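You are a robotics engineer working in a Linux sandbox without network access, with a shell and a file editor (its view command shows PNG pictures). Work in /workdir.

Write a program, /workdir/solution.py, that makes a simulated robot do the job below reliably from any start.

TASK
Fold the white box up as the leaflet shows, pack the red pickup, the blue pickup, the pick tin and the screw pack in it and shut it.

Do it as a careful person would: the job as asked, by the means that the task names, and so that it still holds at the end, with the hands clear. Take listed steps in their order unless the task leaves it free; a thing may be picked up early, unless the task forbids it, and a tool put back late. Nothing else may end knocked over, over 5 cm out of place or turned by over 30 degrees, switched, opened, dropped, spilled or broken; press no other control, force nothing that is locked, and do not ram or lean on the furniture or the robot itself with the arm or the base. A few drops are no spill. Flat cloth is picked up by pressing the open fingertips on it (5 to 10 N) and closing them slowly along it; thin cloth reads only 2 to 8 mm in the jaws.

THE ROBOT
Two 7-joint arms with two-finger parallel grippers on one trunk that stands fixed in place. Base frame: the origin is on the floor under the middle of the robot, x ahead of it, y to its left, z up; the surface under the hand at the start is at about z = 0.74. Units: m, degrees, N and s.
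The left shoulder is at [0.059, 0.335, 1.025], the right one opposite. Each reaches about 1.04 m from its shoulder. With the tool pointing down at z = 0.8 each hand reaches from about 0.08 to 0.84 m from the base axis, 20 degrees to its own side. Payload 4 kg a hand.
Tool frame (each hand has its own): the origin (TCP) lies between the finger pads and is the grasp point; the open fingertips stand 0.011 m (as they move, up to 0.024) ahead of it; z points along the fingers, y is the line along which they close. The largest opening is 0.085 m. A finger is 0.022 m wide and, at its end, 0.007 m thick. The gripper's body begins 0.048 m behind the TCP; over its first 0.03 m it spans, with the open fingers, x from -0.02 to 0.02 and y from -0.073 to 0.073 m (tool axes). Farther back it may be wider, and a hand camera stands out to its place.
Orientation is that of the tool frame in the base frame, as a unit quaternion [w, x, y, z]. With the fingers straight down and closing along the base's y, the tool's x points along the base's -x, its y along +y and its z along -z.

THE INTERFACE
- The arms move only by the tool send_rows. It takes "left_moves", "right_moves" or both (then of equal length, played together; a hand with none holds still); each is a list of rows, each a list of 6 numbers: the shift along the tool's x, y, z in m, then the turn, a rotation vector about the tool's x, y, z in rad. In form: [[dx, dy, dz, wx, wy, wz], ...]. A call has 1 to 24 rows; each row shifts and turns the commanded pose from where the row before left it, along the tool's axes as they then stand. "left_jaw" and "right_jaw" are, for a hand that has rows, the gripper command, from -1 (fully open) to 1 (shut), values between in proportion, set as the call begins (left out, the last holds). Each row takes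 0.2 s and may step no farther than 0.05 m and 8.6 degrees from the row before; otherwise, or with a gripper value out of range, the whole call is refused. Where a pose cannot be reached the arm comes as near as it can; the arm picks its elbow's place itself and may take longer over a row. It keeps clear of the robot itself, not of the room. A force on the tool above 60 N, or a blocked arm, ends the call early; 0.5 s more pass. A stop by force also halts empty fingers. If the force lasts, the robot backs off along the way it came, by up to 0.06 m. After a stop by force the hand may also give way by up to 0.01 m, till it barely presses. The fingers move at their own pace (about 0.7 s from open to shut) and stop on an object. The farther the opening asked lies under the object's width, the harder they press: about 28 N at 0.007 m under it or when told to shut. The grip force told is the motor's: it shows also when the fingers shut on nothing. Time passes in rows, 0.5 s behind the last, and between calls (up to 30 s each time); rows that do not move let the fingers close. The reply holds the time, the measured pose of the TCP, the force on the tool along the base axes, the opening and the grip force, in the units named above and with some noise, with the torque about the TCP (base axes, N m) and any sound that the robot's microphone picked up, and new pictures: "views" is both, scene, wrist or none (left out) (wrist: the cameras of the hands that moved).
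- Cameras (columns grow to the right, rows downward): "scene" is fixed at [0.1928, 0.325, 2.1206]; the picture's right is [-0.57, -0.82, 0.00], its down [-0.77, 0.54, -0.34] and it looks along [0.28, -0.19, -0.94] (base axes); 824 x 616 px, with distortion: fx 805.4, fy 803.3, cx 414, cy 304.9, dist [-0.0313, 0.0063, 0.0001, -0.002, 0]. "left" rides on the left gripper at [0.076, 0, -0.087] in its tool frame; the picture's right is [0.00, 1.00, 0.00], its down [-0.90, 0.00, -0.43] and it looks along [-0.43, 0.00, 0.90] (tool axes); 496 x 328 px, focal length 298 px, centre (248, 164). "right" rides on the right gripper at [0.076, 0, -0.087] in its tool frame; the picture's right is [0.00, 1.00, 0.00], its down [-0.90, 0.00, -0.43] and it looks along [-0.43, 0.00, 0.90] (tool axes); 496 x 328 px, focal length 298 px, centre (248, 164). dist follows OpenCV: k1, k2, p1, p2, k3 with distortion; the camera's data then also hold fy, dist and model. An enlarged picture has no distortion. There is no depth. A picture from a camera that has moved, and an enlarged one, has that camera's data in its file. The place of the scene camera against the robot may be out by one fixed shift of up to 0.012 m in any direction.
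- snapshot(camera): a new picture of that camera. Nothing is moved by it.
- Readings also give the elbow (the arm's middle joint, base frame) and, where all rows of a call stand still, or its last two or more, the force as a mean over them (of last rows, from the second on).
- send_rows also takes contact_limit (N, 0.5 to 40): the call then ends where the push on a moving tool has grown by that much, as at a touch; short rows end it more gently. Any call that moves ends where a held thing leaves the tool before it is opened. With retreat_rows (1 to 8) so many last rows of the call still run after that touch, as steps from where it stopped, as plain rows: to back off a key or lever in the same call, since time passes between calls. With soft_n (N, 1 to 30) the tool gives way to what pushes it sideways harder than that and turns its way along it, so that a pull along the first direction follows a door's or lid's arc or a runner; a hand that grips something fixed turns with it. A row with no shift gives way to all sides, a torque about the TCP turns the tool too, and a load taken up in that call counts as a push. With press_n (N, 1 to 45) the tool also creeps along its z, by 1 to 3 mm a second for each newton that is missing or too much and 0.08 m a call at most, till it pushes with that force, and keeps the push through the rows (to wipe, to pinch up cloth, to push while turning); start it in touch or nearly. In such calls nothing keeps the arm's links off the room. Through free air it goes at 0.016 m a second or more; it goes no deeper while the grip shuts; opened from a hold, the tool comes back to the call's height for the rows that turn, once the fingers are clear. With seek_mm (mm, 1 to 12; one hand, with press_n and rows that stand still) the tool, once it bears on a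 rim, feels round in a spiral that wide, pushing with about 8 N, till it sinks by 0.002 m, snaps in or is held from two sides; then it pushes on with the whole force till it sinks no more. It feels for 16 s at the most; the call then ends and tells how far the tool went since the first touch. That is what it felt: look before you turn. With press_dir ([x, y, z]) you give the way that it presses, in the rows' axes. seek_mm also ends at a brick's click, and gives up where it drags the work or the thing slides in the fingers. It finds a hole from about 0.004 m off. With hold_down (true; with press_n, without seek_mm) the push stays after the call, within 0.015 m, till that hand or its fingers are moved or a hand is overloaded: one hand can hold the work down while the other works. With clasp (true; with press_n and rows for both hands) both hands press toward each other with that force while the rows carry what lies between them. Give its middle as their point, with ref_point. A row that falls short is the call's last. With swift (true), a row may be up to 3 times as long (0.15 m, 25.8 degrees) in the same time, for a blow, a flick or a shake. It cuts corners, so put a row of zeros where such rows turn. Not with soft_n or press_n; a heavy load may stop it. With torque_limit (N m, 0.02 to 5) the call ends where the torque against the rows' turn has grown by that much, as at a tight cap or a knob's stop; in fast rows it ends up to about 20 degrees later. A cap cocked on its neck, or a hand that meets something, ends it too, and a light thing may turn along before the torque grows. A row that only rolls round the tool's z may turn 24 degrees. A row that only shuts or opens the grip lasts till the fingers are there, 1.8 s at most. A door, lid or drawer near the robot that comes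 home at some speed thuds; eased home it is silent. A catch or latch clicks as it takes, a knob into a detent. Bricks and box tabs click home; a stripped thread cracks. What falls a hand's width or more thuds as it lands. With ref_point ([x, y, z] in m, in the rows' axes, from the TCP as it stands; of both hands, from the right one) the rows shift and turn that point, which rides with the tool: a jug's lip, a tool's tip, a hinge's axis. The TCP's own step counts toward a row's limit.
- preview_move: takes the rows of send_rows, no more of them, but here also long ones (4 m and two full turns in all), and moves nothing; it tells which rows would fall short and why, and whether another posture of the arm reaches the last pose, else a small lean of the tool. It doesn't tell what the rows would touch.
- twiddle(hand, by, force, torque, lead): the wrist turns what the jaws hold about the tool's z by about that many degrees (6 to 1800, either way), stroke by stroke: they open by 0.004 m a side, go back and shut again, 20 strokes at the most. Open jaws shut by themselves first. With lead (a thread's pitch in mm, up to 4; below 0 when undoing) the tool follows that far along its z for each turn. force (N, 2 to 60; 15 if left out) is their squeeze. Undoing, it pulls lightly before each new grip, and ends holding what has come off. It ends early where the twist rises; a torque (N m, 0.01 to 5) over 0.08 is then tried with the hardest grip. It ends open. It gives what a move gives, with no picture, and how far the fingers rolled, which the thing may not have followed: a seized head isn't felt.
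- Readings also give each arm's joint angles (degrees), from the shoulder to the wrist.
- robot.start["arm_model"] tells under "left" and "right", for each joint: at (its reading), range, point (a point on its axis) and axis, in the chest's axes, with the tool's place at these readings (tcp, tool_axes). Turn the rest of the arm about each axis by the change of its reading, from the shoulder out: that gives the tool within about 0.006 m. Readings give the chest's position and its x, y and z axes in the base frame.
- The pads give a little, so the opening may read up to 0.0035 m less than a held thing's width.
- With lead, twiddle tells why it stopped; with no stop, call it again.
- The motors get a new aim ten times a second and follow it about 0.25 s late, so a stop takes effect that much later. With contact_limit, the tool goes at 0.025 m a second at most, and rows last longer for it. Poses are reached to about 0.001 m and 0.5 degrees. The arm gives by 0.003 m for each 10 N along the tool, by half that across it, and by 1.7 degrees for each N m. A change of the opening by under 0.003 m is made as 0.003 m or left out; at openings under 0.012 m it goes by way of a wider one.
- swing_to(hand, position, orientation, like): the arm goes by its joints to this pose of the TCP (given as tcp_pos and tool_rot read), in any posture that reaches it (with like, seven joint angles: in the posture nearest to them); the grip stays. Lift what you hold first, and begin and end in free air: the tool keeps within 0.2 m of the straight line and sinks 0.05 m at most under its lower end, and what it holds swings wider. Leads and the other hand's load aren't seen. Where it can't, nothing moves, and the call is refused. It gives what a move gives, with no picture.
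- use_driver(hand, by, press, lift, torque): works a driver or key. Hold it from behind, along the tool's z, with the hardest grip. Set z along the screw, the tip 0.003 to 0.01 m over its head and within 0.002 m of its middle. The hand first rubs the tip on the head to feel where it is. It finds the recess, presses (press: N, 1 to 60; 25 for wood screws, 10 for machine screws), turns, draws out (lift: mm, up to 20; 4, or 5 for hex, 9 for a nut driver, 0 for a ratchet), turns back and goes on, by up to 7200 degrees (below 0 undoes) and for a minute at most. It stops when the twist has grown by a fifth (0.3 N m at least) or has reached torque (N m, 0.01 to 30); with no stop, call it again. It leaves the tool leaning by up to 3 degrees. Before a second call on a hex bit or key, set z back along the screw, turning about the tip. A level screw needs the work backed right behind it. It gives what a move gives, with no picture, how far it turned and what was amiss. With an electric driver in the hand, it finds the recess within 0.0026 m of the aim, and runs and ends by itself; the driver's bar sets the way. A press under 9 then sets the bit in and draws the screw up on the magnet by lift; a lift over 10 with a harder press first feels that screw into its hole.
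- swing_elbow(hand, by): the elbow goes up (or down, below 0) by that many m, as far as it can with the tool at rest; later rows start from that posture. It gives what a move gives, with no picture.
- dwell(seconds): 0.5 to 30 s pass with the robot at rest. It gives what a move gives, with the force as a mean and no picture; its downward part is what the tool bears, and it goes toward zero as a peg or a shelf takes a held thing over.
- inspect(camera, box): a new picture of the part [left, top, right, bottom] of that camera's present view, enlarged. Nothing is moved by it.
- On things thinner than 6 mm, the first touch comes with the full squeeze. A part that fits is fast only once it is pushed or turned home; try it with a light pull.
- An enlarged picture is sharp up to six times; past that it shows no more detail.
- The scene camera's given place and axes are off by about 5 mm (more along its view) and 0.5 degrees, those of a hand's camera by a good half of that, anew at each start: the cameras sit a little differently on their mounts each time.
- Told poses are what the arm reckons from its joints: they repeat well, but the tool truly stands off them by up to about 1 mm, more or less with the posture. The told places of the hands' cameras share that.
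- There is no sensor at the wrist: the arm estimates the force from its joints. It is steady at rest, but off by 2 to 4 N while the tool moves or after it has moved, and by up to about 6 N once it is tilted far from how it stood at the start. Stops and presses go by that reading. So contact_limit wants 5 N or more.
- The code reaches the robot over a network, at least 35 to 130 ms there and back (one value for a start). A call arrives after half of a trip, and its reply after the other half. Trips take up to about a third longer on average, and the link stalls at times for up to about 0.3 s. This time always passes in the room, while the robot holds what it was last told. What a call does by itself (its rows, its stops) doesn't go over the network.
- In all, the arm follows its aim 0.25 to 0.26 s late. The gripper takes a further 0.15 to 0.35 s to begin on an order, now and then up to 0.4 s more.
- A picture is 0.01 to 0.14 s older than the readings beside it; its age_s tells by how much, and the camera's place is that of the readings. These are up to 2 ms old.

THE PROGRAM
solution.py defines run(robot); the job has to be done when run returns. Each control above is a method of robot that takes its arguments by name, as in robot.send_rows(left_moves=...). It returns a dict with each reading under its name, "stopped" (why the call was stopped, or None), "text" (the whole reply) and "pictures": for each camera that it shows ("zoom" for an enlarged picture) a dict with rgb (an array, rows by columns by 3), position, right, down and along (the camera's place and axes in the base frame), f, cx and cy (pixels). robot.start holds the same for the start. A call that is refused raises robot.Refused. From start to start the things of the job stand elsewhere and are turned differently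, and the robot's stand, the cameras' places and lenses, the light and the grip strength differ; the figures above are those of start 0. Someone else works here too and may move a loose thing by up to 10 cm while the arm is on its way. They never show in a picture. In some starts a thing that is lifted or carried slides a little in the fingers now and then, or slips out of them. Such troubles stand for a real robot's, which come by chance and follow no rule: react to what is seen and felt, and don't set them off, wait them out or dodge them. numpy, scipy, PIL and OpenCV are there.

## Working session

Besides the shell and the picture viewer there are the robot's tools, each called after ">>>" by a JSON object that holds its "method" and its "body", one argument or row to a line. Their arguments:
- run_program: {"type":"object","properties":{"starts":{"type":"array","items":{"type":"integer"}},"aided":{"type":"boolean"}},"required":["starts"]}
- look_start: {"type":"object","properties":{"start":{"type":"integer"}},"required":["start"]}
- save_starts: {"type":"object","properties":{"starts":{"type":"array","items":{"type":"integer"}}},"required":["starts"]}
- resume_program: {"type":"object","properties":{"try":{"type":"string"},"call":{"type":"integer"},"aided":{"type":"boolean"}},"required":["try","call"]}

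Start 0 reads:
time_s: 0.0
left_tcp_pos: [0.4921, 0.2306, 1.0227]
left_tool_rot: [0.0, -0.001, 1.0, 0.0]
left_wrist_force: [0.0, 0.0, 0.0]
left_ft_torque: [0.0, 0.0, 0.0]
left_width: 0.0853
left_finger_force: 0.1
left_joint angles: [-7.7, 22.6, -30.0, 85.8, 11.4, 74.7, 156.5]
left_elbow: [0.217, 0.3571, 1.4141]
right_tcp_pos: [0.4316, -0.1598, 1.0746]
right_tool_rot: [0.0, 0.0, 1.0, 0.0]
right_wrist_force: [0.0, 0.0, 0.0]
right_ft_torque: [0.0, 0.0, 0.0]
right_width: 0.0853
right_finger_force: 0.1
right_joint angles: [-7.3, 18.5, -44.3, 84.5, 12.9, 82.2, 142.7]
right_elbow: [0.187, -0.354, 1.4249]
chest position: [-0.0, -0.0001, 1.0248]
chest axes: [[1.0, 0.0, 0.0], [0.0, 1.0, 0.0], [0.0, 0.0, 1.0]]
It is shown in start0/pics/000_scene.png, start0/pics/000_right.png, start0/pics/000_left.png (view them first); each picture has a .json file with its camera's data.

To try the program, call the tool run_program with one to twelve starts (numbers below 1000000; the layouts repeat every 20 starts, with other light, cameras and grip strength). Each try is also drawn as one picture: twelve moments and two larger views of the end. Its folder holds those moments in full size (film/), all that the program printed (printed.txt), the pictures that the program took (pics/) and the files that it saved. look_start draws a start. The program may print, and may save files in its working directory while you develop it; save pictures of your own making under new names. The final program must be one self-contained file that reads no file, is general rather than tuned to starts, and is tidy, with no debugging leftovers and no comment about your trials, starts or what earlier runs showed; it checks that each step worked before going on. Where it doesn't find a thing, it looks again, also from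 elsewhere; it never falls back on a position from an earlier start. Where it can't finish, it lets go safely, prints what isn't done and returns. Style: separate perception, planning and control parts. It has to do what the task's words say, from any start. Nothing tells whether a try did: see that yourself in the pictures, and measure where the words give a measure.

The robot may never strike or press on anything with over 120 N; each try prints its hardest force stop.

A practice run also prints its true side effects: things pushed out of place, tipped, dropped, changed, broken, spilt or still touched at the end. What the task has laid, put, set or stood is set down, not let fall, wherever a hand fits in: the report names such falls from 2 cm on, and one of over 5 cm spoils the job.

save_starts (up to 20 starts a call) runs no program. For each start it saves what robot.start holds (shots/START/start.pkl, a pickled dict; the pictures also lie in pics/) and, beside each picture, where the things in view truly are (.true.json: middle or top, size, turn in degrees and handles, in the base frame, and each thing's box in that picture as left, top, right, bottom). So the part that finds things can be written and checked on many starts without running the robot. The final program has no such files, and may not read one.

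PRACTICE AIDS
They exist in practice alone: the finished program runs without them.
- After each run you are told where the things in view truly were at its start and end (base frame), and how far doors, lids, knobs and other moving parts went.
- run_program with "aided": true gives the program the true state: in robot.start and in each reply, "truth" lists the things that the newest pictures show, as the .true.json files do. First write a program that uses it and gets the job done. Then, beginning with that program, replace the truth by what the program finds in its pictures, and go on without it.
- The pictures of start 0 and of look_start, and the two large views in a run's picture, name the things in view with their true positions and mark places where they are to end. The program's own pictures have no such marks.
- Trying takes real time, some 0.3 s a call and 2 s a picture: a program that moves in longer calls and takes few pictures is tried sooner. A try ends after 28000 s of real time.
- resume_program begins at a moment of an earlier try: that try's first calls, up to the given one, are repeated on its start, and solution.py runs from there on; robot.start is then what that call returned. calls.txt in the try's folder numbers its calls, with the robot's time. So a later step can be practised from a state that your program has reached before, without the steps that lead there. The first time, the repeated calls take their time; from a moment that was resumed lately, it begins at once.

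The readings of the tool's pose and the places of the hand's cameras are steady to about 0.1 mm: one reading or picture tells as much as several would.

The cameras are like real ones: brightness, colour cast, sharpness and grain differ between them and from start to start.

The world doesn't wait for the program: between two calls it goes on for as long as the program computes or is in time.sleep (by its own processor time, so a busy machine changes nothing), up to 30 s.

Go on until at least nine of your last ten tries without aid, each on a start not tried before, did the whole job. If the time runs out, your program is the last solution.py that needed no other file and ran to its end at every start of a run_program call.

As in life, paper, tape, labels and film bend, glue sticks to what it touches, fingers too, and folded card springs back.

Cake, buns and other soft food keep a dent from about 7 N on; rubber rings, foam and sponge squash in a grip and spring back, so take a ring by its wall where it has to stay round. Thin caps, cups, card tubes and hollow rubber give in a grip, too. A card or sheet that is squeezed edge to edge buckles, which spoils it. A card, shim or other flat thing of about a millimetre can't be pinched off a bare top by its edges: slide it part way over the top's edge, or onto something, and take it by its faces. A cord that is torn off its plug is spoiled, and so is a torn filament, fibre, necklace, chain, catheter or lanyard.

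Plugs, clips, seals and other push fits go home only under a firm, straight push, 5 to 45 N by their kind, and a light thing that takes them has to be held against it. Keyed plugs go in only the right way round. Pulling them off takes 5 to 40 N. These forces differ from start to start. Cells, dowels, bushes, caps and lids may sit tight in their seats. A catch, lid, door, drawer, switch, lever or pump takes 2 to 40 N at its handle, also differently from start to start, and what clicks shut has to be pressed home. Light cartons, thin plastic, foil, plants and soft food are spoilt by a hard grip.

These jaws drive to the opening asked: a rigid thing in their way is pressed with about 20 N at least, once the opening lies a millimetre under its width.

```bash
cd /workdir; ls -laR . | head -50; cat start0/pics/*.json; nproc; free -g; python3 -c "import numpy, scipy, cv2, PIL; print(numpy.__version__, scipy.__version__, cv2.__version__)"
```

```text
.:
total 16
drwxr-xr-x  4 agent agent 4096 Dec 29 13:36 .
drwxr-xr-x 22 root  root  4096 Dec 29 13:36 ..
drwxr-xr-x  2 agent agent 4096 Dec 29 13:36 pics
drwxr-xr-x  3 agent agent 4096 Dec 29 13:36 start0

./pics:
total 8
drwxr-xr-x 2 agent agent 4096 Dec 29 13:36 .
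drwxr-xr-x 4 agent agent 4096 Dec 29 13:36 ..

./start0:
total 12
drwxr-xr-x 3 agent agent 4096 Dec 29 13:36 .
drwxr-xr-x 4 agent agent 4096 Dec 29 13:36 ..
drwxr-xr-x 2 agent agent 4096 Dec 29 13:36 pics

./start0/pics:
total 1220
drwxr-xr-x 2 agent agent   4096 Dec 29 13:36 .
drwxr-xr-x 3 agent agent   4096 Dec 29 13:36 ..
-rw-r--r-- 1 agent agent    192 Jan  1  1970 000_left.json
-rw-r--r-- 1 agent agent 231552 Jan  1  1970 000_left.png
-rw-r--r-- 1 agent agent    196 Jan  1  1970 000_right.json
-rw-r--r-- 1 agent agent 260014 Jan  1  1970 000_right.png
-rw-r--r-- 1 agent agent    275 Jan  1  1970 000_scene.json
-rw-r--r-- 1 agent agent 731748 Jan  1  1970 000_scene.png
{"position": [0.4169, 0.2304, 1.1093], "right": [-0.001, 1.0, -0.0004], "down": [0.903, 0.001, 0.4296], "along": [0.4296, 0.0001, -0.903], "f": 298.3, "cx": 248.0, "cy": 164.0, "age_s": 0.066}{"position": [0.3547, -0.1585, 1.161], "right": [0.0006, 1.0, 0.0001], "down": [0.9026, -0.0005, 0.4304], "along": [0.4304, -0.0002, -0.9026], "f": 298.3, "cx": 248.0, "cy": 164.0, "age_s": 0.067}{"position": [0.1928, 0.325, 2.1206], "right": [-0.5733, -0.8193, 0.0], "down": [-0.7711, 0.5395, -0.3382], "along": [0.2771, -0.1939, -0.9411], "f": 805.4, "cx": 414.0, "cy": 304.9, "fy": 803.3, "dist": [-0.0313, 0.0063, 0.0001, -0.002, 0], "model": "radial", "age_s": 0.09}2
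               total        used        free      shared  buff/cache   available
Mem:               3           0           3           0           0           3
Swap:              0           0           0
2.3.5 1.16.1 4.12.0
```

View /workdir/start0/pics/000_scene.png

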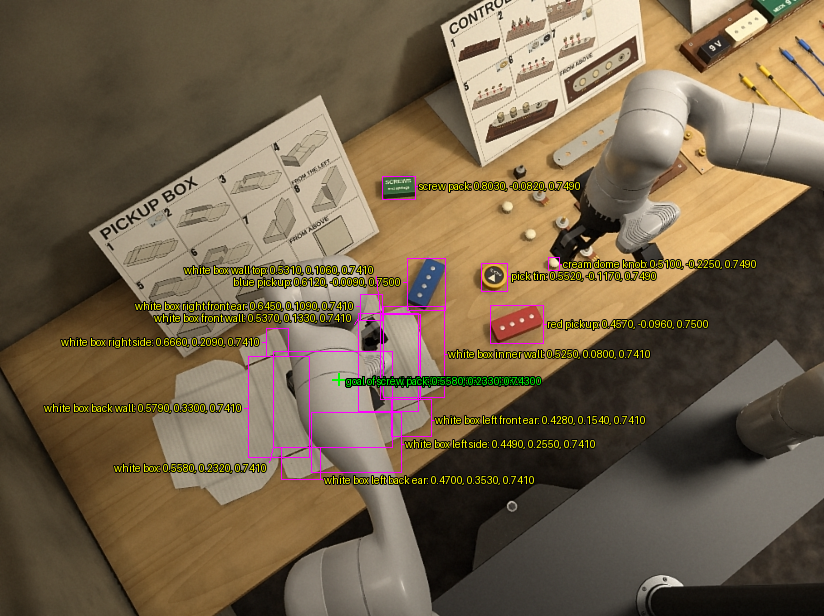

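View /workdir/start0/pics/000_right.png

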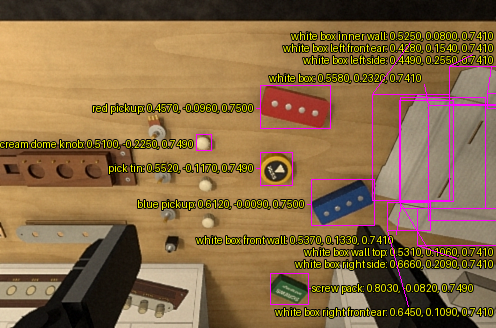

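View /workdir/start0/pics/000_left.png

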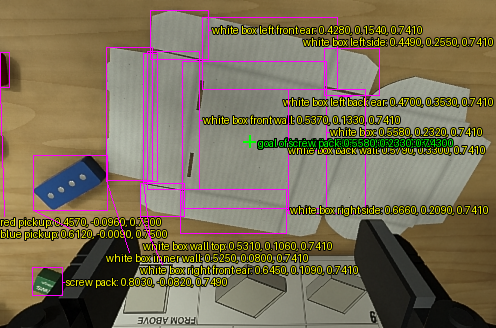

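>>> {"method": "save_starts", "body": {
  "starts": [0,1,2,3,4,5,6,7,8,9,10,11,12,13,14,15,16,17,18,19]
}}

```text
shots/0: start.pkl, pics/000_scene.true.json, pics/000_right.true.json, pics/000_left.true.json
shots/1: start.pkl, pics/000_scene.true.json, pics/000_right.true.json, pics/000_left.true.json
shots/2: start.pkl, pics/000_scene.true.json, pics/000_right.true.json, pics/000_left.true.json
shots/3: start.pkl, pics/000_scene.true.json, pics/000_right.true.json, pics/000_left.true.json
shots/4: start.pkl, pics/000_scene.true.json, pics/000_right.true.json, pics/000_left.true.json
shots/5: start.pkl, pics/000_scene.true.json, pics/000_right.true.json, pics/000_left.true.json
shots/6: start.pkl, pics/000_scene.true.json, pics/000_right.true.json, pics/000_left.true.json
shots/7: start.pkl, pics/000_scene.true.json, pics/000_right.true.json, pics/000_left.true.json
shots/8: start.pkl, pics/000_scene.true.json, pics/000_right.true.json, pics/000_left.true.json
shots/9: start.pkl, pics/000_scene.true.json, pics/000_right.true.json, pics/000_left.true.json
shots/10: start.pkl, pics/000_scene.true.json, pics/000_right.true.json, pics/000_left.true.json
shots/11: start.pkl, pics/000_scene.true.json, pics/000_right.true.json, pics/000_left.true.json
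shots/12: start.pkl, pics/000_scene.true.json, pics/000_right.true.json, pics/000_left.true.json
shots/13: start.pkl, pics/000_scene.true.json, pics/000_right.true.json, pics/000_left.true.json
shots/14: start.pkl, pics/000_scene.true.json, pics/000_right.true.json, pics/000_left.true.json
shots/15: start.pkl, pics/000_scene.true.json, pics/000_right.true.json, pics/000_left.true.json
shots/16: start.pkl, pics/000_scene.true.json, pics/000_right.true.json, pics/000_left.true.json
shots/17: start.pkl, pics/000_scene.true.json, pics/000_right.true.json, pics/000_left.true.json
shots/18: start.pkl, pics/000_scene.true.json, pics/000_right.true.json, pics/000_left.true.json
shots/19: start.pkl, pics/000_scene.true.json, pics/000_right.true.json, pics/000_left.true.json
```

```bash
cd /workdir; ls shots/0 shots/0/pics; python3 -c "
import json,pickle
d=json.load(open('shots/0/pics/000_scene.true.json'))
for t in (d if isinstance(d,list) else d.items()): print(t)
s=pickle.load(open('shots/0/start.pkl','rb'))
print(s.keys()); print(s['arm_model']); 
"
```

```text
shots/0:
pics
start.pkl

shots/0/pics:
000_left.json
000_left.png
000_left.true.json
000_right.json
000_right.png
000_right.true.json
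000_scene.json
000_scene.png
000_scene.true.json
('time_s', 0.0)
('things', [{'name': 'white box', 'centre': [0.558, 0.232, 0.741], 'size': [0.173, 0.153, 0.003], 'yaw': -12.0, 'tilt': 0, 'foot_top_z': [0.74, 0.743], 'box': [273, 351, 392, 447]}, {'name': 'red pickup', 'centre': [0.457, -0.096, 0.75], 'size': [0.089, 0.038, 0.021], 'yaw': -103.0, 'tilt': 0, 'foot_top_z': [0.74, 0.761], 'box': [490, 305, 543, 343]}, {'name': 'white box inside', 'top': [0.558, 0.233, 0.743], 'size': [0.146, 0.116], 'yaw': -12.0}, {'name': 'blue pickup', 'centre': [0.612, -0.009, 0.75], 'size': [0.089, 0.038, 0.021], 'yaw': -60.0, 'tilt': 0, 'foot_top_z': [0.74, 0.761], 'box': [407, 258, 445, 310]}, {'name': 'pick tin', 'centre': [0.552, -0.117, 0.749], 'size': [0.048, 0.048, 0.019], 'yaw': 26.0, 'tilt': 0, 'foot_top_z': [0.74, 0.759], 'box': [481, 263, 507, 291]}, {'name': 'screw pack', 'centre': [0.803, -0.082, 0.749], 'size': [0.06, 0.036, 0.019], 'yaw': -120.0, 'tilt': 0, 'foot_top_z': [0.74, 0.759], 'box': [382, 176, 415, 199]}, {'name': 'white box left side', 'centre': [0.449, 0.255, 0.741], 'moves': 'turns', 'axis': [0.21, 0.98, 0.0], 'pivot': [0.473, 0.25, 0.741], 'now': 0.0, 'shut_open': [90.0, 0.0], 'box': [311, 412, 401, 472]}, {'name': 'white box left front ear', 'centre': [0.428, 0.154, 0.741], 'handles': [[0.433, 0.13, 0.741]], 'moves': 'turns', 'axis': [-0.98, 0.21, 0.0], 'pivot': [0.434, 0.183, 0.741], 'now': -0.0, 'shut_open': [90.0, 0.0], 'box': [391, 399, 431, 436]}, {'name': 'white box front wall', 'centre': [0.537, 0.133, 0.741], 'moves': 'turns', 'axis': [-0.98, 0.21, 0.0], 'pivot': [0.542, 0.157, 0.741], 'now': -0.0, 'shut_open': [90.0, 0.0], 'box': [358, 313, 418, 411]}, {'name': 'white box left back ear', 'centre': [0.47, 0.353, 0.741], 'handles': [[0.484, 0.371, 0.741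]], 'moves': 'turns', 'axis': [0.98, -0.21, 0.0], 'pivot': [0.464, 0.326, 0.741], 'now': 0.0, 'shut_open': [90.0, 0.0], 'box': [281, 447, 320, 479]}, {'name': 'white box wall top', 'centre': [0.531, 0.106, 0.741], 'moves': 'turns', 'axis': [-0.98, 0.21, 0.0], 'pivot': [0.532, 0.11, 0.741], 'now': -0.0, 'shut_open': [90.0, 0.0], 'box': [380, 314, 420, 399]}, {'name': 'white box back wall', 'centre': [0.579, 0.33, 0.741], 'moves': 'turns', 'axis': [0.98, -0.21, 0.0], 'pivot': [0.574, 0.307, 0.741], 'now': -0.0, 'shut_open': [90.0, 0.0], 'box': [248, 356, 309, 457]}, {'name': 'white box inner wall', 'centre': [0.525, 0.08, 0.741], 'handles': [[0.522, 0.065, 0.741]], 'moves': 'turns', 'axis': [-0.98, 0.21, 0.0], 'pivot': [0.53, 0.103, 0.741], 'now': 0.0, 'shut_open': [90.0, 0.0], 'box': [383, 306, 444, 397]}, {'name': 'white box right side', 'centre': [0.666, 0.209, 0.741], 'moves': 'turns', 'axis': [-0.21, -0.98, 0.0], 'pivot': [0.642, 0.214, 0.741], 'now': 0.0, 'shut_open': [90.0, 0.0], 'box': [266, 328, 288, 356]}, {'name': 'cream dome knob', 'centre': [0.51, -0.225, 0.749], 'size': [0.02, 0.02, 0.018], 'yaw': 90.0, 'tilt': 0, 'foot_top_z': [0.74, 0.758], 'box': [548, 257, 559, 270]}, {'name': 'white box right front ear', 'centre': [0.645, 0.109, 0.741], 'handles': [[0.636, 0.087, 0.741]], 'moves': 'turns', 'axis': [-0.98, 0.21, 0.0], 'pivot': [0.651, 0.137, 0.741], 'now': -0.0, 'shut_open': [90.0, 0.0], 'box': [360, 294, 382, 320]}])
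dict_keys(['stopped', 'text', 'time_s', 'left_tcp_pos', 'left_tool_rot', 'left_wrist_force', 'left_ft_torque', 'left_width', 'left_finger_force', 'left_joint angles', 'left_elbow', 'right_tcp_pos', 'right_tool_rot', 'right_wrist_force', 'right_ft_torque', 'right_width', 'right_finger_force', 'right_joint angles', 'right_elbow', 'chest position', 'chest axes', 'pictures', 'arm_model'])
{'left': {'at': [-7.66, 22.62, -29.95, 85.82, 11.45, 74.66, 156.52], 'range': [[-175.0, 175.0], [-126.0, 126.0], [-175.0, 175.0], [2.0, 145.0], [-175.0, 175.0], [-117.0, 117.0], [-175.0, 175.0]], 'point': [[0.06, 0.33, -0.1284], [0.0593, 0.3353, 0.0], [0.1386, 0.3524, 0.1942], [0.2166, 0.3573, 0.3896], [0.3989, 0.2715, 0.3356], [0.4925, 0.2308, 0.3075], [0.4923, 0.2305, 0.1401]], 'axis': [[0.0, 0.0, -1.0], [-0.1332, 0.9911, 0.0], [0.3812, 0.0512, 0.9231], [0.3413, 0.9201, -0.192], [0.8847, -0.3835, -0.265], [0.3976, 0.9176, -0.0006], [-0.0008, -0.0004, -1.0]], 'slides': [False, False, False, False, False, False, False], 'tcp': [0.4922, 0.2305, -0.002], 'tool_axes': [[-1.0, -0.001, 0.0008], [-0.001, 1.0, -0.0004], [-0.0008, -0.0004, -1.0]]}, 'right': {'at': [-7.34, 18.51, -44.35, 84.51, 12.94, 82.22, 142.72], 'range': [[-175.0, 175.0], [-126.0, 126.0], [-175.0, 175.0], [2.0, 145.0], [-175.0, 175.0], [-117.0, 117.0], [-175.0, 175.0]], 'point': [[0.06, -0.33, -0.1284], [0.0593, -0.3353, 0.0], [0.1248, -0.3502, 0.1995], [0.1874, -0.3537, 0.4004], [0.3481, -0.2236, 0.3736], [0.4316, -0.1599, 0.3593], [0.4315, -0.1597, 0.1918]], 'axis': [[0.0, 0.0, 1.0], [0.1278, 0.9918, 0.0], [-0.3149, 0.0406, -0.9483], [-0.566, 0.794, 0.2219], [-0.7885, -0.6, 0.1352], [-0.6055, 0.7958, 0.0001], [-0.0001, -0.0002, 1.0]], 'slides': [False, False, False, False, False, False, False], 'tcp': [0.4315, -0.1597, 0.0498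], 'tool_axes': [[-1.0, 0.0003, -0.0001], [0.0003, 1.0, 0.0002], [0.0001, 0.0002, -1.0]]}}
```

```bash
cd /workdir; mkdir -p tools; cat > tools/ov.py <<'E'
import json,pickle,numpy as np
from PIL import Image
for i in range(20):
    d={}
    for c in ('scene','left','right'):
        for t in json.load(open(f'shots/{i}/pics/000_{c}.true.json'))['things']: d[t['name']]=t
    s=pickle.load(open(f'shots/{i}/start.pkl','rb'))
    f=lambda n:(f"{d[n]['centre'][0]:.2f},{d[n]['centre'][1]:.2f},{d[n].get('yaw',0):.0f}" if n in d else None)
    print(i,d['white box']['centre'],d['white box']['size'],d['white box']['yaw'],'|',*[f(n) for n in ('red pickup','blue pickup','pick tin','screw pack')], np.round(s['pictures']['scene']['position'],2))
ims=[Image.fromarray(pickle.load(open(f'shots/{i}/start.pkl','rb'))['pictures']['scene']['rgb']).resize((494,370)) for i in range(12)]
W=Image.new('RGB',(494*4,370*3))
for i,m in enumerate(ims): W.paste(m,(494*(i%4),370*(i//4)))
W.save('/tmp/ov.jpg',quality=90)
E
python3 tools/ov.py
```

```text
0 [0.558, 0.232, 0.741] [0.173, 0.153, 0.003] -12.0 | 0.46,-0.10,-103 0.61,-0.01,-60 0.55,-0.12,26 0.80,-0.08,-120 [0.19 0.32 2.12]
1 [0.449, 0.265, 0.741] [0.173, 0.153, 0.003] 1.0 | 0.40,-0.11,76 0.39,0.04,104 0.69,-0.03,80 0.52,-0.02,7 [0.18 0.18 1.73]
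2 [0.504, 0.146, 0.741] [0.173, 0.153, 0.003] -2.0 | 0.42,-0.11,70 0.52,-0.12,83 0.60,-0.09,-160 0.68,-0.20,71 [ 0.21 -0.04  1.72]
3 [0.508, 0.177, 0.741] [0.173, 0.153, 0.003] 19.0 | 0.42,-0.23,80 0.44,-0.12,17 0.54,-0.25,-123 0.55,-0.09,134 [ 0.15 -0.32  1.62]
4 [0.397, 0.057, 0.741] [0.173, 0.153, 0.003] -9.0 | 0.34,-0.27,-172 0.54,-0.16,22 0.44,-0.18,175 0.54,-0.26,-70 [0.15 0.05 1.73]
5 [0.53, 0.274, 0.741] [0.173, 0.153, 0.003] 0.0 | 0.53,0.04,-81 0.70,-0.07,-3 0.56,-0.08,23 0.68,0.05,-117 [ 0.35 -0.01  1.72]
6 [0.358, 0.239, 0.741] [0.173, 0.153, 0.003] -28.0 | 0.27,-0.05,-155 0.53,0.09,66 0.46,-0.15,137 0.37,-0.05,-180 [0.09 0.02 1.72]
7 [0.539, 0.189, 0.741] [0.173, 0.153, 0.003] 7.0 | 0.57,-0.12,95 0.49,-0.07,50 0.67,-0.05,131 0.78,-0.07,-13 [ 0.26 -0.    1.71]
8 [0.58, 0.283, 0.741] [0.173, 0.153, 0.003] 2.0 | 0.47,-0.09,-2 0.49,0.03,166 0.59,-0.13,105 0.77,-0.07,144 [ 0.17 -0.22  1.6 ]
9 [0.486, 0.24, 0.741] [0.173, 0.153, 0.003] -8.0 | 0.38,-0.20,162 0.51,-0.04,-171 0.48,-0.12,72 0.58,-0.16,37 [ 0.   -0.24  1.54]
10 [0.445, 0.199, 0.741] [0.173, 0.153, 0.003] 16.0 | 0.41,-0.09,177 0.43,-0.20,-147 0.54,-0.13,-173 0.56,-0.03,-79 [ 0.17 -0.37  1.6 ]
11 [0.57, 0.101, 0.741] [0.173, 0.153, 0.003] -23.0 | 0.46,-0.26,90 0.65,-0.15,-153 0.85,-0.20,76 0.66,-0.25,-163 [ 0.32 -0.09  1.78]
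12 [0.481, 0.086, 0.741] [0.173, 0.153, 0.003] -6.0 | 0.38,-0.20,43 0.48,-0.19,-79 0.60,-0.11,129 0.59,-0.27,178 [-0.04 -0.51  1.89]
13 [0.521, 0.29, 0.742] [0.173, 0.153, 0.003] 28.0 | 0.39,-0.13,72 0.37,0.05,69 0.54,0.04,-62 0.50,-0.08,-134 [-0.05  0.09  2.05]
14 [0.545, 0.192, 0.741] [0.173, 0.153, 0.003] 16.0 | 0.45,-0.11,149 0.62,-0.15,48 0.65,-0.03,-100 0.76,-0.11,-97 [ 0.12 -0.11  2.03]
15 [0.509, 0.165, 0.741] [0.173, 0.153, 0.003] 20.0 | 0.75,-0.12,92 0.56,-0.06,159 0.67,-0.04,-124 0.49,-0.17,-156 [ 0.29 -0.49  1.47]
16 [0.452, 0.087, 0.741] [0.173, 0.153, 0.003] -7.0 | 0.40,-0.24,117 0.63,-0.14,111 0.51,-0.27,6 0.68,-0.25,130 [ 0.24 -0.14  1.77]
17 [0.511, 0.097, 0.741] [0.173, 0.153, 0.003] 23.0 | 0.43,-0.12,-154 0.69,-0.16,-119 0.59,-0.14,-152 0.51,-0.21,-134 [ 0.29 -0.17  1.74]
18 [0.379, 0.129, 0.741] [0.173, 0.153, 0.003] 3.0 | 0.28,-0.12,131 0.32,-0.25,-91 0.58,-0.21,43 0.47,-0.18,174 [-0.67 -1.8   1.39]
19 [0.453, 0.208, 0.741] [0.173, 0.153, 0.003] 16.0 | 0.33,-0.20,153 0.71,-0.09,-160 0.46,-0.04,15 0.48,-0.13,-32 [0.17 0.56 1.65]
```

View /tmp/ov.jpg

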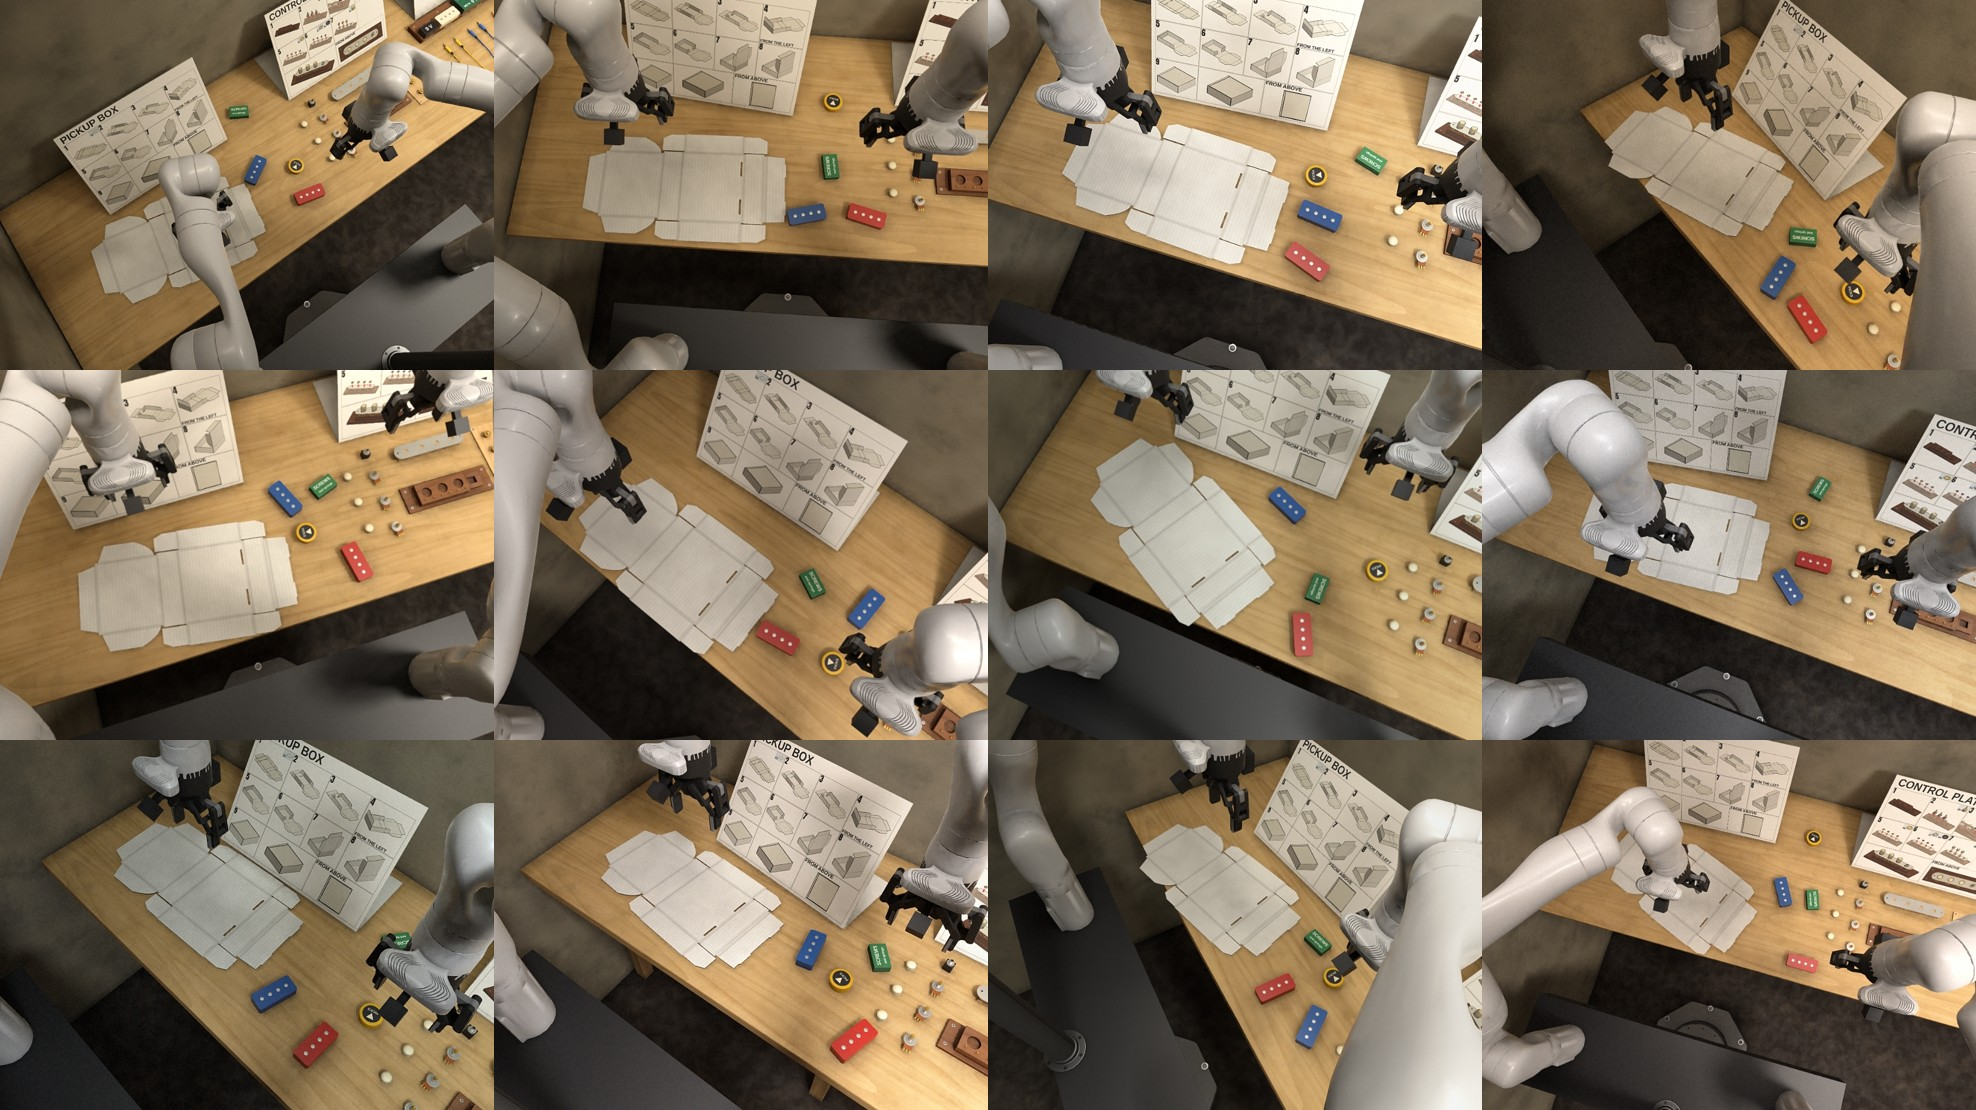

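```bash
cd /workdir; cat > solution.py <<'E'
import numpy as np, pickle
from PIL import Image
def run(robot):
    print(robot.start['text'])
    print(robot.start.get('truth'))
    out={}
    for n,b in dict(a=[270,0,450,135],b=[430,0,610,135],c=[270,90,450,225],d=[430,100,610,235],e=[130,200,520,490]).items():
        r=robot.inspect(camera='scene',box=b)
        p=r['pictures']['zoom']; print(p['rgb'].shape, p['f'])
        Image.fromarray(p['rgb']).save(f'z_{n}.png'); out[n]=p
    pickle.dump(out,open('z.pkl','wb'))
E
```

```text
(no output)
```

>>> {"method": "run_program", "body": {
  "starts": [2],
  "aided": true
}}

```text
start 2: the program ran to its end; ended at 1 s after 5 calls; force stops 0; side effects: none; picture: runs/002_start2/film.png
truly, at the start (base frame, m): white box middle [0.504, 0.146, 0.741], turned -2.0 degrees; red pickup middle [0.416, -0.113, 0.75], turned 70.0 degrees; white box inside top [0.504, 0.147, 0.743], turned -2.0 degrees; blue pickup middle [0.518, -0.115, 0.75], turned 83.0 degrees; pick tin middle [0.604, -0.086, 0.749], turned -160.0 degrees; screw pack middle [0.676, -0.196, 0.749], turned 71.0 degrees; cream dome knob middle [0.51, -0.275, 0.749], turned 90.0 degrees; white box back wall middle [0.508, 0.246, 0.741], turned to -0.0 degrees (shut 90.0, open 0.0); control pot middle [0.489, -0.341, 0.756], turned -82.0 degrees; cream dome knob middle [0.58, -0.275, 0.749], turned 90.0 degrees; white box left back ear middle [0.397, 0.25, 0.741], turned to 0.0 degrees (shut 90.0, open 0.0); control pot middle [0.559, -0.338, 0.756], turned -102.0 degrees; white box lid middle [0.512, 0.342, 0.741], turned to 0.0 degrees (shut 90.0, open 0.0); white box left lid wing middle [0.412, 0.349, 0.741], turned to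 0.0 degrees (shut 90.0, open 0.0); white box left side middle [0.393, 0.15, 0.741], turned to 0.0 degrees (shut 90.0, open 0.0); white box right back ear middle [0.618, 0.241, 0.741], turned to 0.0 degrees (shut 90.0, open 0.0)
truly, at the end (base frame, m): white box middle [0.504, 0.146, 0.741], turned -2.0 degrees; red pickup middle [0.416, -0.113, 0.75], turned 70.0 degrees; white box inside top [0.504, 0.147, 0.743], turned -2.0 degrees; blue pickup middle [0.518, -0.115, 0.75], turned 83.0 degrees; pick tin middle [0.604, -0.086, 0.749], turned -160.0 degrees; screw pack middle [0.676, -0.196, 0.749], turned 71.0 degrees; cream dome knob middle [0.51, -0.275, 0.749], turned 90.0 degrees; white box back wall middle [0.508, 0.246, 0.741], turned to -0.0 degrees (shut 90.0, open 0.0); control pot middle [0.489, -0.341, 0.756], turned -82.0 degrees; cream dome knob middle [0.58, -0.275, 0.749], turned 90.0 degrees; white box left back ear middle [0.397, 0.25, 0.741], turned to 0.0 degrees (shut 90.0, open 0.0); control pot middle [0.559, -0.338, 0.756], turned -102.0 degrees; white box lid middle [0.512, 0.342, 0.741], turned to 0.0 degrees (shut 90.0, open 0.0); white box left lid wing middle [0.412, 0.349, 0.741], turned to 0.0 degrees (shut 90.0, open 0.0); white box left side middle [0.393, 0.15, 0.741], turned to 0.0 degrees (shut 90.0, open 0.0); white box right back ear middle [0.618, 0.241, 0.741], turned to 0.0 degrees (shut 90.0, open 0.0)
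truly, parts that move: white box back wall turns from 90 (shut) to 0 (open) degrees: -0 at the start, -0 to -0 on the way, -0 at the end; white box left back ear turns from 90 (shut) to 0 (open) degrees: 0 at the start, 0 to 0 on the way, 0 at the end; white box lid turns from 90 (shut) to 0 (open) degrees: 0 at the start, 0 to 0 on the way, 0 at the end; white box left lid wing turns from 90 (shut) to 0 (open) degrees: 0 at the start, 0 to 0 on the way, 0 at the end; white box left side turns from 90 (shut) to 0 (open) degrees: 0 at the start, 0 to 0 on the way, 0 at the end; white box right back ear turns from 90 (shut) to 0 (open) degrees: 0 at the start, 0 to 0 on the way, 0 at the end
 -0.113, 0.75], 'size': [0.089, 0.038, 0.021], 'yaw': 70.0, 'tilt': 0, 'foot_top_z': [0.74, 0.761]}, {'name': 'white box inside', 'top': [0.504, 0.147, 0.743], 'size': [0.146, 0.116], 'yaw': -2.0}, {'name': 'blue pickup', 'centre': [0.518, -0.115, 0.75], 'size': [0.089, 0.038, 0.021], 'yaw': 83.0, 'tilt': 0, 'foot_top_z': [0.74, 0.761]}, {'name': 'pick tin', 'centre': [0.604, -0.086, 0.749], 'size': [0.048, 0.048, 0.019], 'yaw': -160.0, 'tilt': 0, 'foot_top_z': [0.74, 0.759]}, {'name': 'screw pack', 'centre': [0.676, -0.196, 0.749], 'size': [0.06, 0.036, 0.019], 'yaw': 71.0, 'tilt': 0, 'foot_top_z': [0.74, 0.759]}, {'name': 'cream dome knob', 'centre': [0.51, -0.275, 0.749], 'size': [0.02, 0.02, 0.018], 'yaw': 90.0, 'tilt': 0, 'foot_top_z': [0.74, 0.758]}, {'name': 'white box back wall', 'centre': [0.508, 0.246, 0.741], 'moves': 'turns', 'axis': [1.0, -0.04, 0.0], 'pivot': [0.507, 0.222, 0.741], 'now': -0.0, 'shut_open': [90.0, 0.0]}, {'name': 'control pot', 'centre': [0.489, -0.341, 0.756], 'size': [0.024, 0.037, 0.032], 'yaw': -82.0, 'tilt': 0, 'foot_top_z': [0.74, 0.772]}, {'name':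 'cream dome knob', 'centre': [0.58, -0.275, 0.749], 'size': [0.02, 0.02, 0.018], 'yaw': 90.0, 'tilt': 0, 'foot_top_z': [0.74, 0.758]}, {'name': 'white box left back ear', 'centre': [0.397, 0.25, 0.741], 'handles': [[0.408, 0.27, 0.741]], 'moves': 'turns', 'axis': [1.0, -0.04, 0.0], 'pivot': [0.395, 0.223, 0.741], 'now': 0.0, 'shut_open': [90.0, 0.0]}, {'name': 'control pot', 'centre': [0.559, -0.338, 0.756], 'size': [0.024, 0.037, 0.032], 'yaw': -102.0, 'tilt': 0, 'foot_top_z': [0.74, 0.772]}, {'name': 'white box lid', 'centre': [0.512, 0.342, 0.741], 'moves': 'turns', 'axis': [1.0, -0.04, 0.0], 'pivot': [0.509, 0.27, 0.741], 'now': 0.0, 'shut_open': [90.0, 0.0]}, {'name': 'white box left lid wing', 'centre': [0.412, 0.349, 0.741], 'handles': [[0.398, 0.361, 0.741]], 'moves': 'turns', 'axis': [0.04, 1.0, 0.0], 'pivot': [0.43, 0.345, 0.741], 'now': 0.0, 'shut_open': [90.0, 0.0]}, {'name': 'white box left side', 'centre': [0.393, 0.15, 0.741], 'moves': 'turns', 'axis': [0.04, 1.0, 0.0], 'pivot': [0.417, 0.149, 0.741], 'now': 0.0, 'shut_open': [90.0, 0.0]}, {'name': 'white box right back ear', 'centre': [0.618, 0.241, 0.741], 'handles': [[0.615, 0.262, 0.741]], 'moves': 'turns', 'axis': [1.0, -0.04, 0.0], 'pivot': [0.618, 0.214, 0.741], 'now': 0.0, 'shut_open': [90.0, 0.0]}]
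(613, 824, 3) 3506.3
(613, 824, 3) 3485.1
(613, 824, 3) 3525.6
(613, 824, 3) 3512.7
(613, 824, 3) 1641.7
```

```bash
cd /workdir; ls runs/002_start2 runs/002_start2/*/ | head -40; python3 -c "
from PIL import Image
W=Image.new('RGB',(824*2,613*2))
for i,n in enumerate('abcd'): W.paste(Image.open(f'runs/002_start2/z_{n}.png'),(824*(i%2),613*(i//2)))
W.save('/tmp/a.jpg',quality=92)
"
```

```text
runs/002_start2:
calls.txt
film
film.png
pics
printed.txt
solution.py
z.pkl
z_a.png
z_b.png
z_c.png
z_d.png
z_e.png

runs/002_start2/film/:
00_0s.png
01_0s.png
02_0s.png
03_0s.png
04_0s.png
05_0s.png
06_1s.png
07_1s.png
08_1s.png
09_1s.png
10_1s.png
11_1s.png

runs/002_start2/pics/:
000_left.json
000_left.png
000_right.json
000_right.png
000_scene.json
000_scene.png
001_zoom.json
001_zoom.png
002_zoom.json
002_zoom.png
003_zoom.json
```

View /tmp/a.jpg

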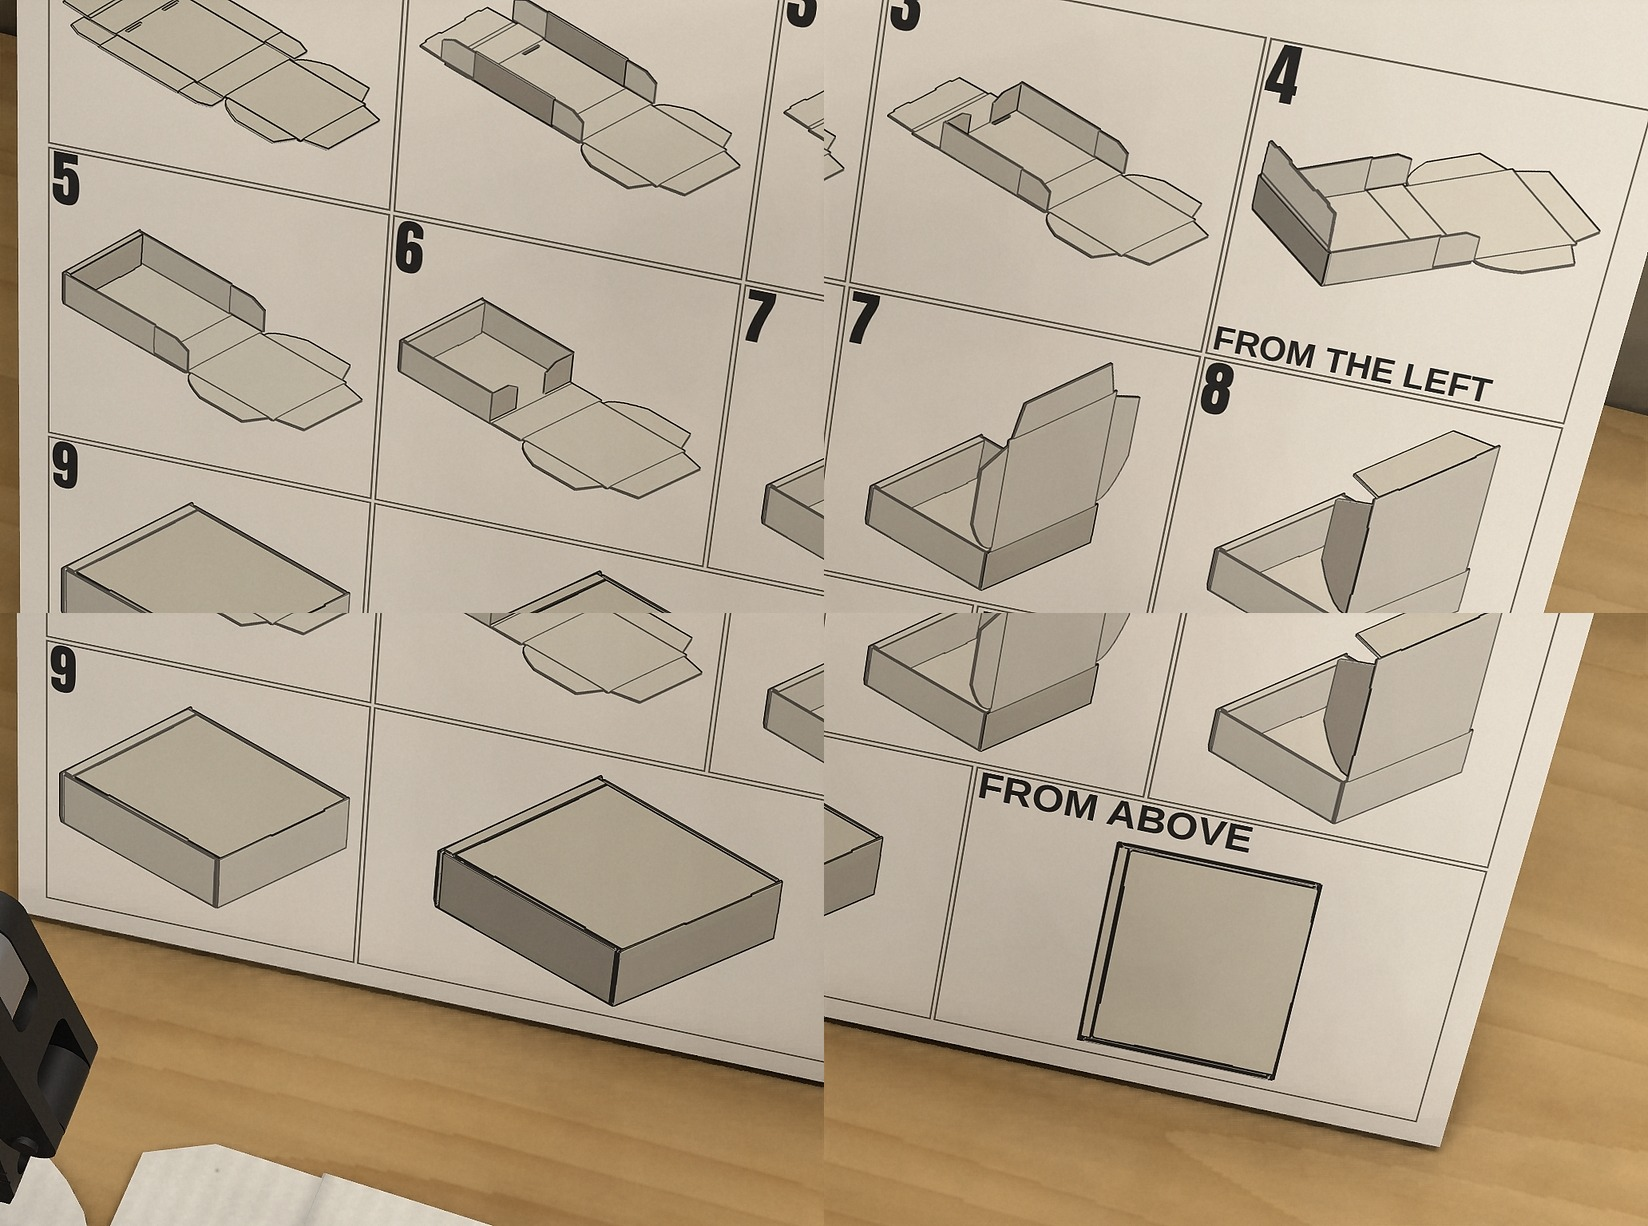

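View /workdir/runs/002_start2/z_e.png

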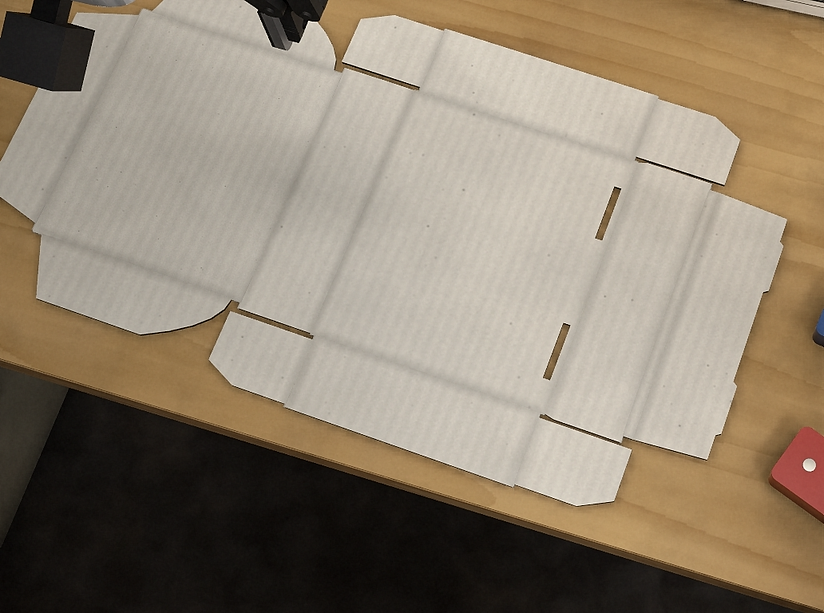

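```bash
cd /workdir; pip list 2>/dev/null | head -30; cat > tools/geo.py <<'E'
import json,pickle,numpy as np,collections
acc=collections.defaultdict(list)
for i in range(20):
    d={}
    for c in ('scene','left','right'):
        for t in json.load(open(f'shots/{i}/pics/000_{c}.true.json'))['things']: d[t['name']]=t
    b=d['white box']; a=np.radians(b['yaw']); R=np.array([[np.cos(a),-np.sin(a),0],[np.sin(a),np.cos(a),0],[0,0,1]])
    for n,t in d.items():
        if n.startswith('white box') and 'pivot' in t:
            f=lambda p:(np.array(p)-b['centre'])@R*1000
            acc[n].append(np.r_[f(t['pivot']),f(t['centre']),f(t['handles'][0]) if 'handles' in t else [0,0,0],np.array(t['axis'])@R,t['shut_open']])
        elif not n.startswith('white'): acc['~'+n].append(np.r_[(np.array(t['centre'])-b['centre'])@R*1000] if 'centre' in t else np.zeros(3))
np.set_printoptions(suppress=True,linewidth=200,precision=1)
for n,v in sorted(acc.items()):
    v=np.array(v)
    if n[0]=='~': print(n,len(v),v.min(0),v.max(0))
    else: print(n,len(v),v.mean(0))
E
python3 tools/geo.py
```

```text
white box back wall 15 [ -0.2  76.6  -0.1  -0.2 100.8  -0.1   0.    0.    0.    1.    0.    0.   90.    0. ]
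white box front wall 13 [   0.   -76.4    0.    -0.1 -100.7    0.     0.     0.     0.    -1.     0.     0.    90.     0. ]
white box inner wall 5 [  -0.2 -131.7    0.    -0.1 -155.4    0.    -0.2 -170.8   -0.2   -1.     0.     0.    90.     0. ]
white box left back ear 9 [-111.4   73.4    0.  -110.6  100.4    0.  -101.   120.8    0.     1.    -0.     0.    90.     0. ]
white box left front ear 8 [-111.4  -72.9    0.  -110.7 -102.5    0.  -101.  -125.2    0.    -1.     0.     0.    90.     0. ]
white box left lid wing 4 [ -82.5  196.4    0.  -100.7  199.2    0.  -114.6  210.3    0.    -0.     1.     0.    90.     0. ]
white box left side 15 [ -86.6    0.1    0.  -110.8    0.3    0.     0.     0.     0.    -0.     1.     0.    90.     0. ]
white box lid 5 [ -0.2 124.9   0.   -0.4 196.7   0.    0.    0.    0.    1.    0.    0.   90.    0. ]
white box lid flap 2 [ -2.1 267.8   0.   -2.1 287.3   0.   -2.  300.1   0.    1.    0.    0.   90.    0. ]
white box right back ear 11 [111.   73.5  -0.1 110.  100.4  -0.1 105.9 120.9  -0.1   1.    0.    0.   90.    0. ]
white box right front ear 8 [ 111.2  -73.1    0.   110.5 -102.5    0.   106.2 -125.3    0.    -1.     0.     0.    90.     0. ]
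white box right lid wing 3 [ 80.9 197.3   0.   98.7 200.    0.  112.3 211.2   0.    0.   -1.    0.   90.    0. ]
white box right side 12 [ 86.4   0.3   0.  110.8   0.3   0.    0.    0.    0.    0.   -1.    0.   90.    0. ]
white box wall top 10 [  -0.1 -124.7    0.    -0.1 -128.2    0.     0.     0.     0.    -1.     0.     0.    90.     0. ]
~blue pickup 20 [-246.9 -382.4    8. ] [222.8 -54.8   9. ]
~box leaflet 5 [ 211.  -167.7  131. ] [312.9 121.2 132. ]
~control pot 12 [ -70.5 -576.4   15. ] [ 165.9 -430.8   15. ]
~cream dome knob 18 [-132.4 -520.9    8. ] [ 281.4 -366.8    8. ]
~jack socket 5 [  43.7 -573.2   14. ] [ 265.5 -410.5   14. ]
~pick tin 20 [-112.8 -416.     7. ] [ 379.1 -171.5    8. ]
~red pickup 20 [-313.8 -455.1    8. ] [ 133.2 -174.3    9. ]
~screw pack 20 [-195.4 -385.     7. ] [ 304.9 -222.     8. ]
```

```bash
cd /workdir; cat > tools/rect.py <<'E'
import json,pickle,numpy as np,cv2
def proj(p,P):
    d=P-np.array(p['position']); x=d@np.array(p['right']); y=d@np.array(p['down']); z=d@np.array(p['along'])
    x=x/z;y=y/z
    if 'dist' in p:
        k1,k2,p1,p2,k3=p['dist']; r=x*x+y*y; s=1+k1*r+k2*r*r+k3*r**3
        x,y=x*s+2*p1*x*y+p2*(r+2*x*x), y*s+p1*(r+2*y*y)+2*p2*x*y
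    return np.stack([p['cx']+p['f']*x,p['cy']+p.get('fy',p['f'])*y],-1)
def rect(p,c,yaw,z,xr,yr,s):
    a=np.radians(yaw)
    Y,X=np.meshgrid(np.arange(yr[1],yr[0],-1/s),np.arange(xr[1],xr[0],-1/s))
    P=np.stack([c[0]+(X*np.cos(a)-Y*np.sin(a))/1000,c[1]+(X*np.sin(a)+Y*np.cos(a))/1000,z+0*X],-1)
    m=proj(p,P).astype(np.float32)-0.5
    return cv2.remap(p['rgb'],m[...,0],m[...,1],cv2.INTER_CUBIC)
if __name__=='__main__':
    o=[]
    for i in range(20):
        s=pickle.load(open(f'shots/{i}/start.pkl','rb'))
        d={t['name']:t for t in json.load(open(f'shots/{i}/pics/000_scene.true.json'))['things']}
        b=d['white box']
        o.append(rect(s['pictures']['scene'],b['centre'],b['yaw'],0.743,(-260,330),(-450,400),0.55))
    W=np.vstack([np.hstack(o[4*j:4*j+4]) for j in range(5)])
    cv2.imwrite('/tmp/a.jpg',W[...,::-1])
E
python3 tools/rect.py
```

```text
(no output)
```

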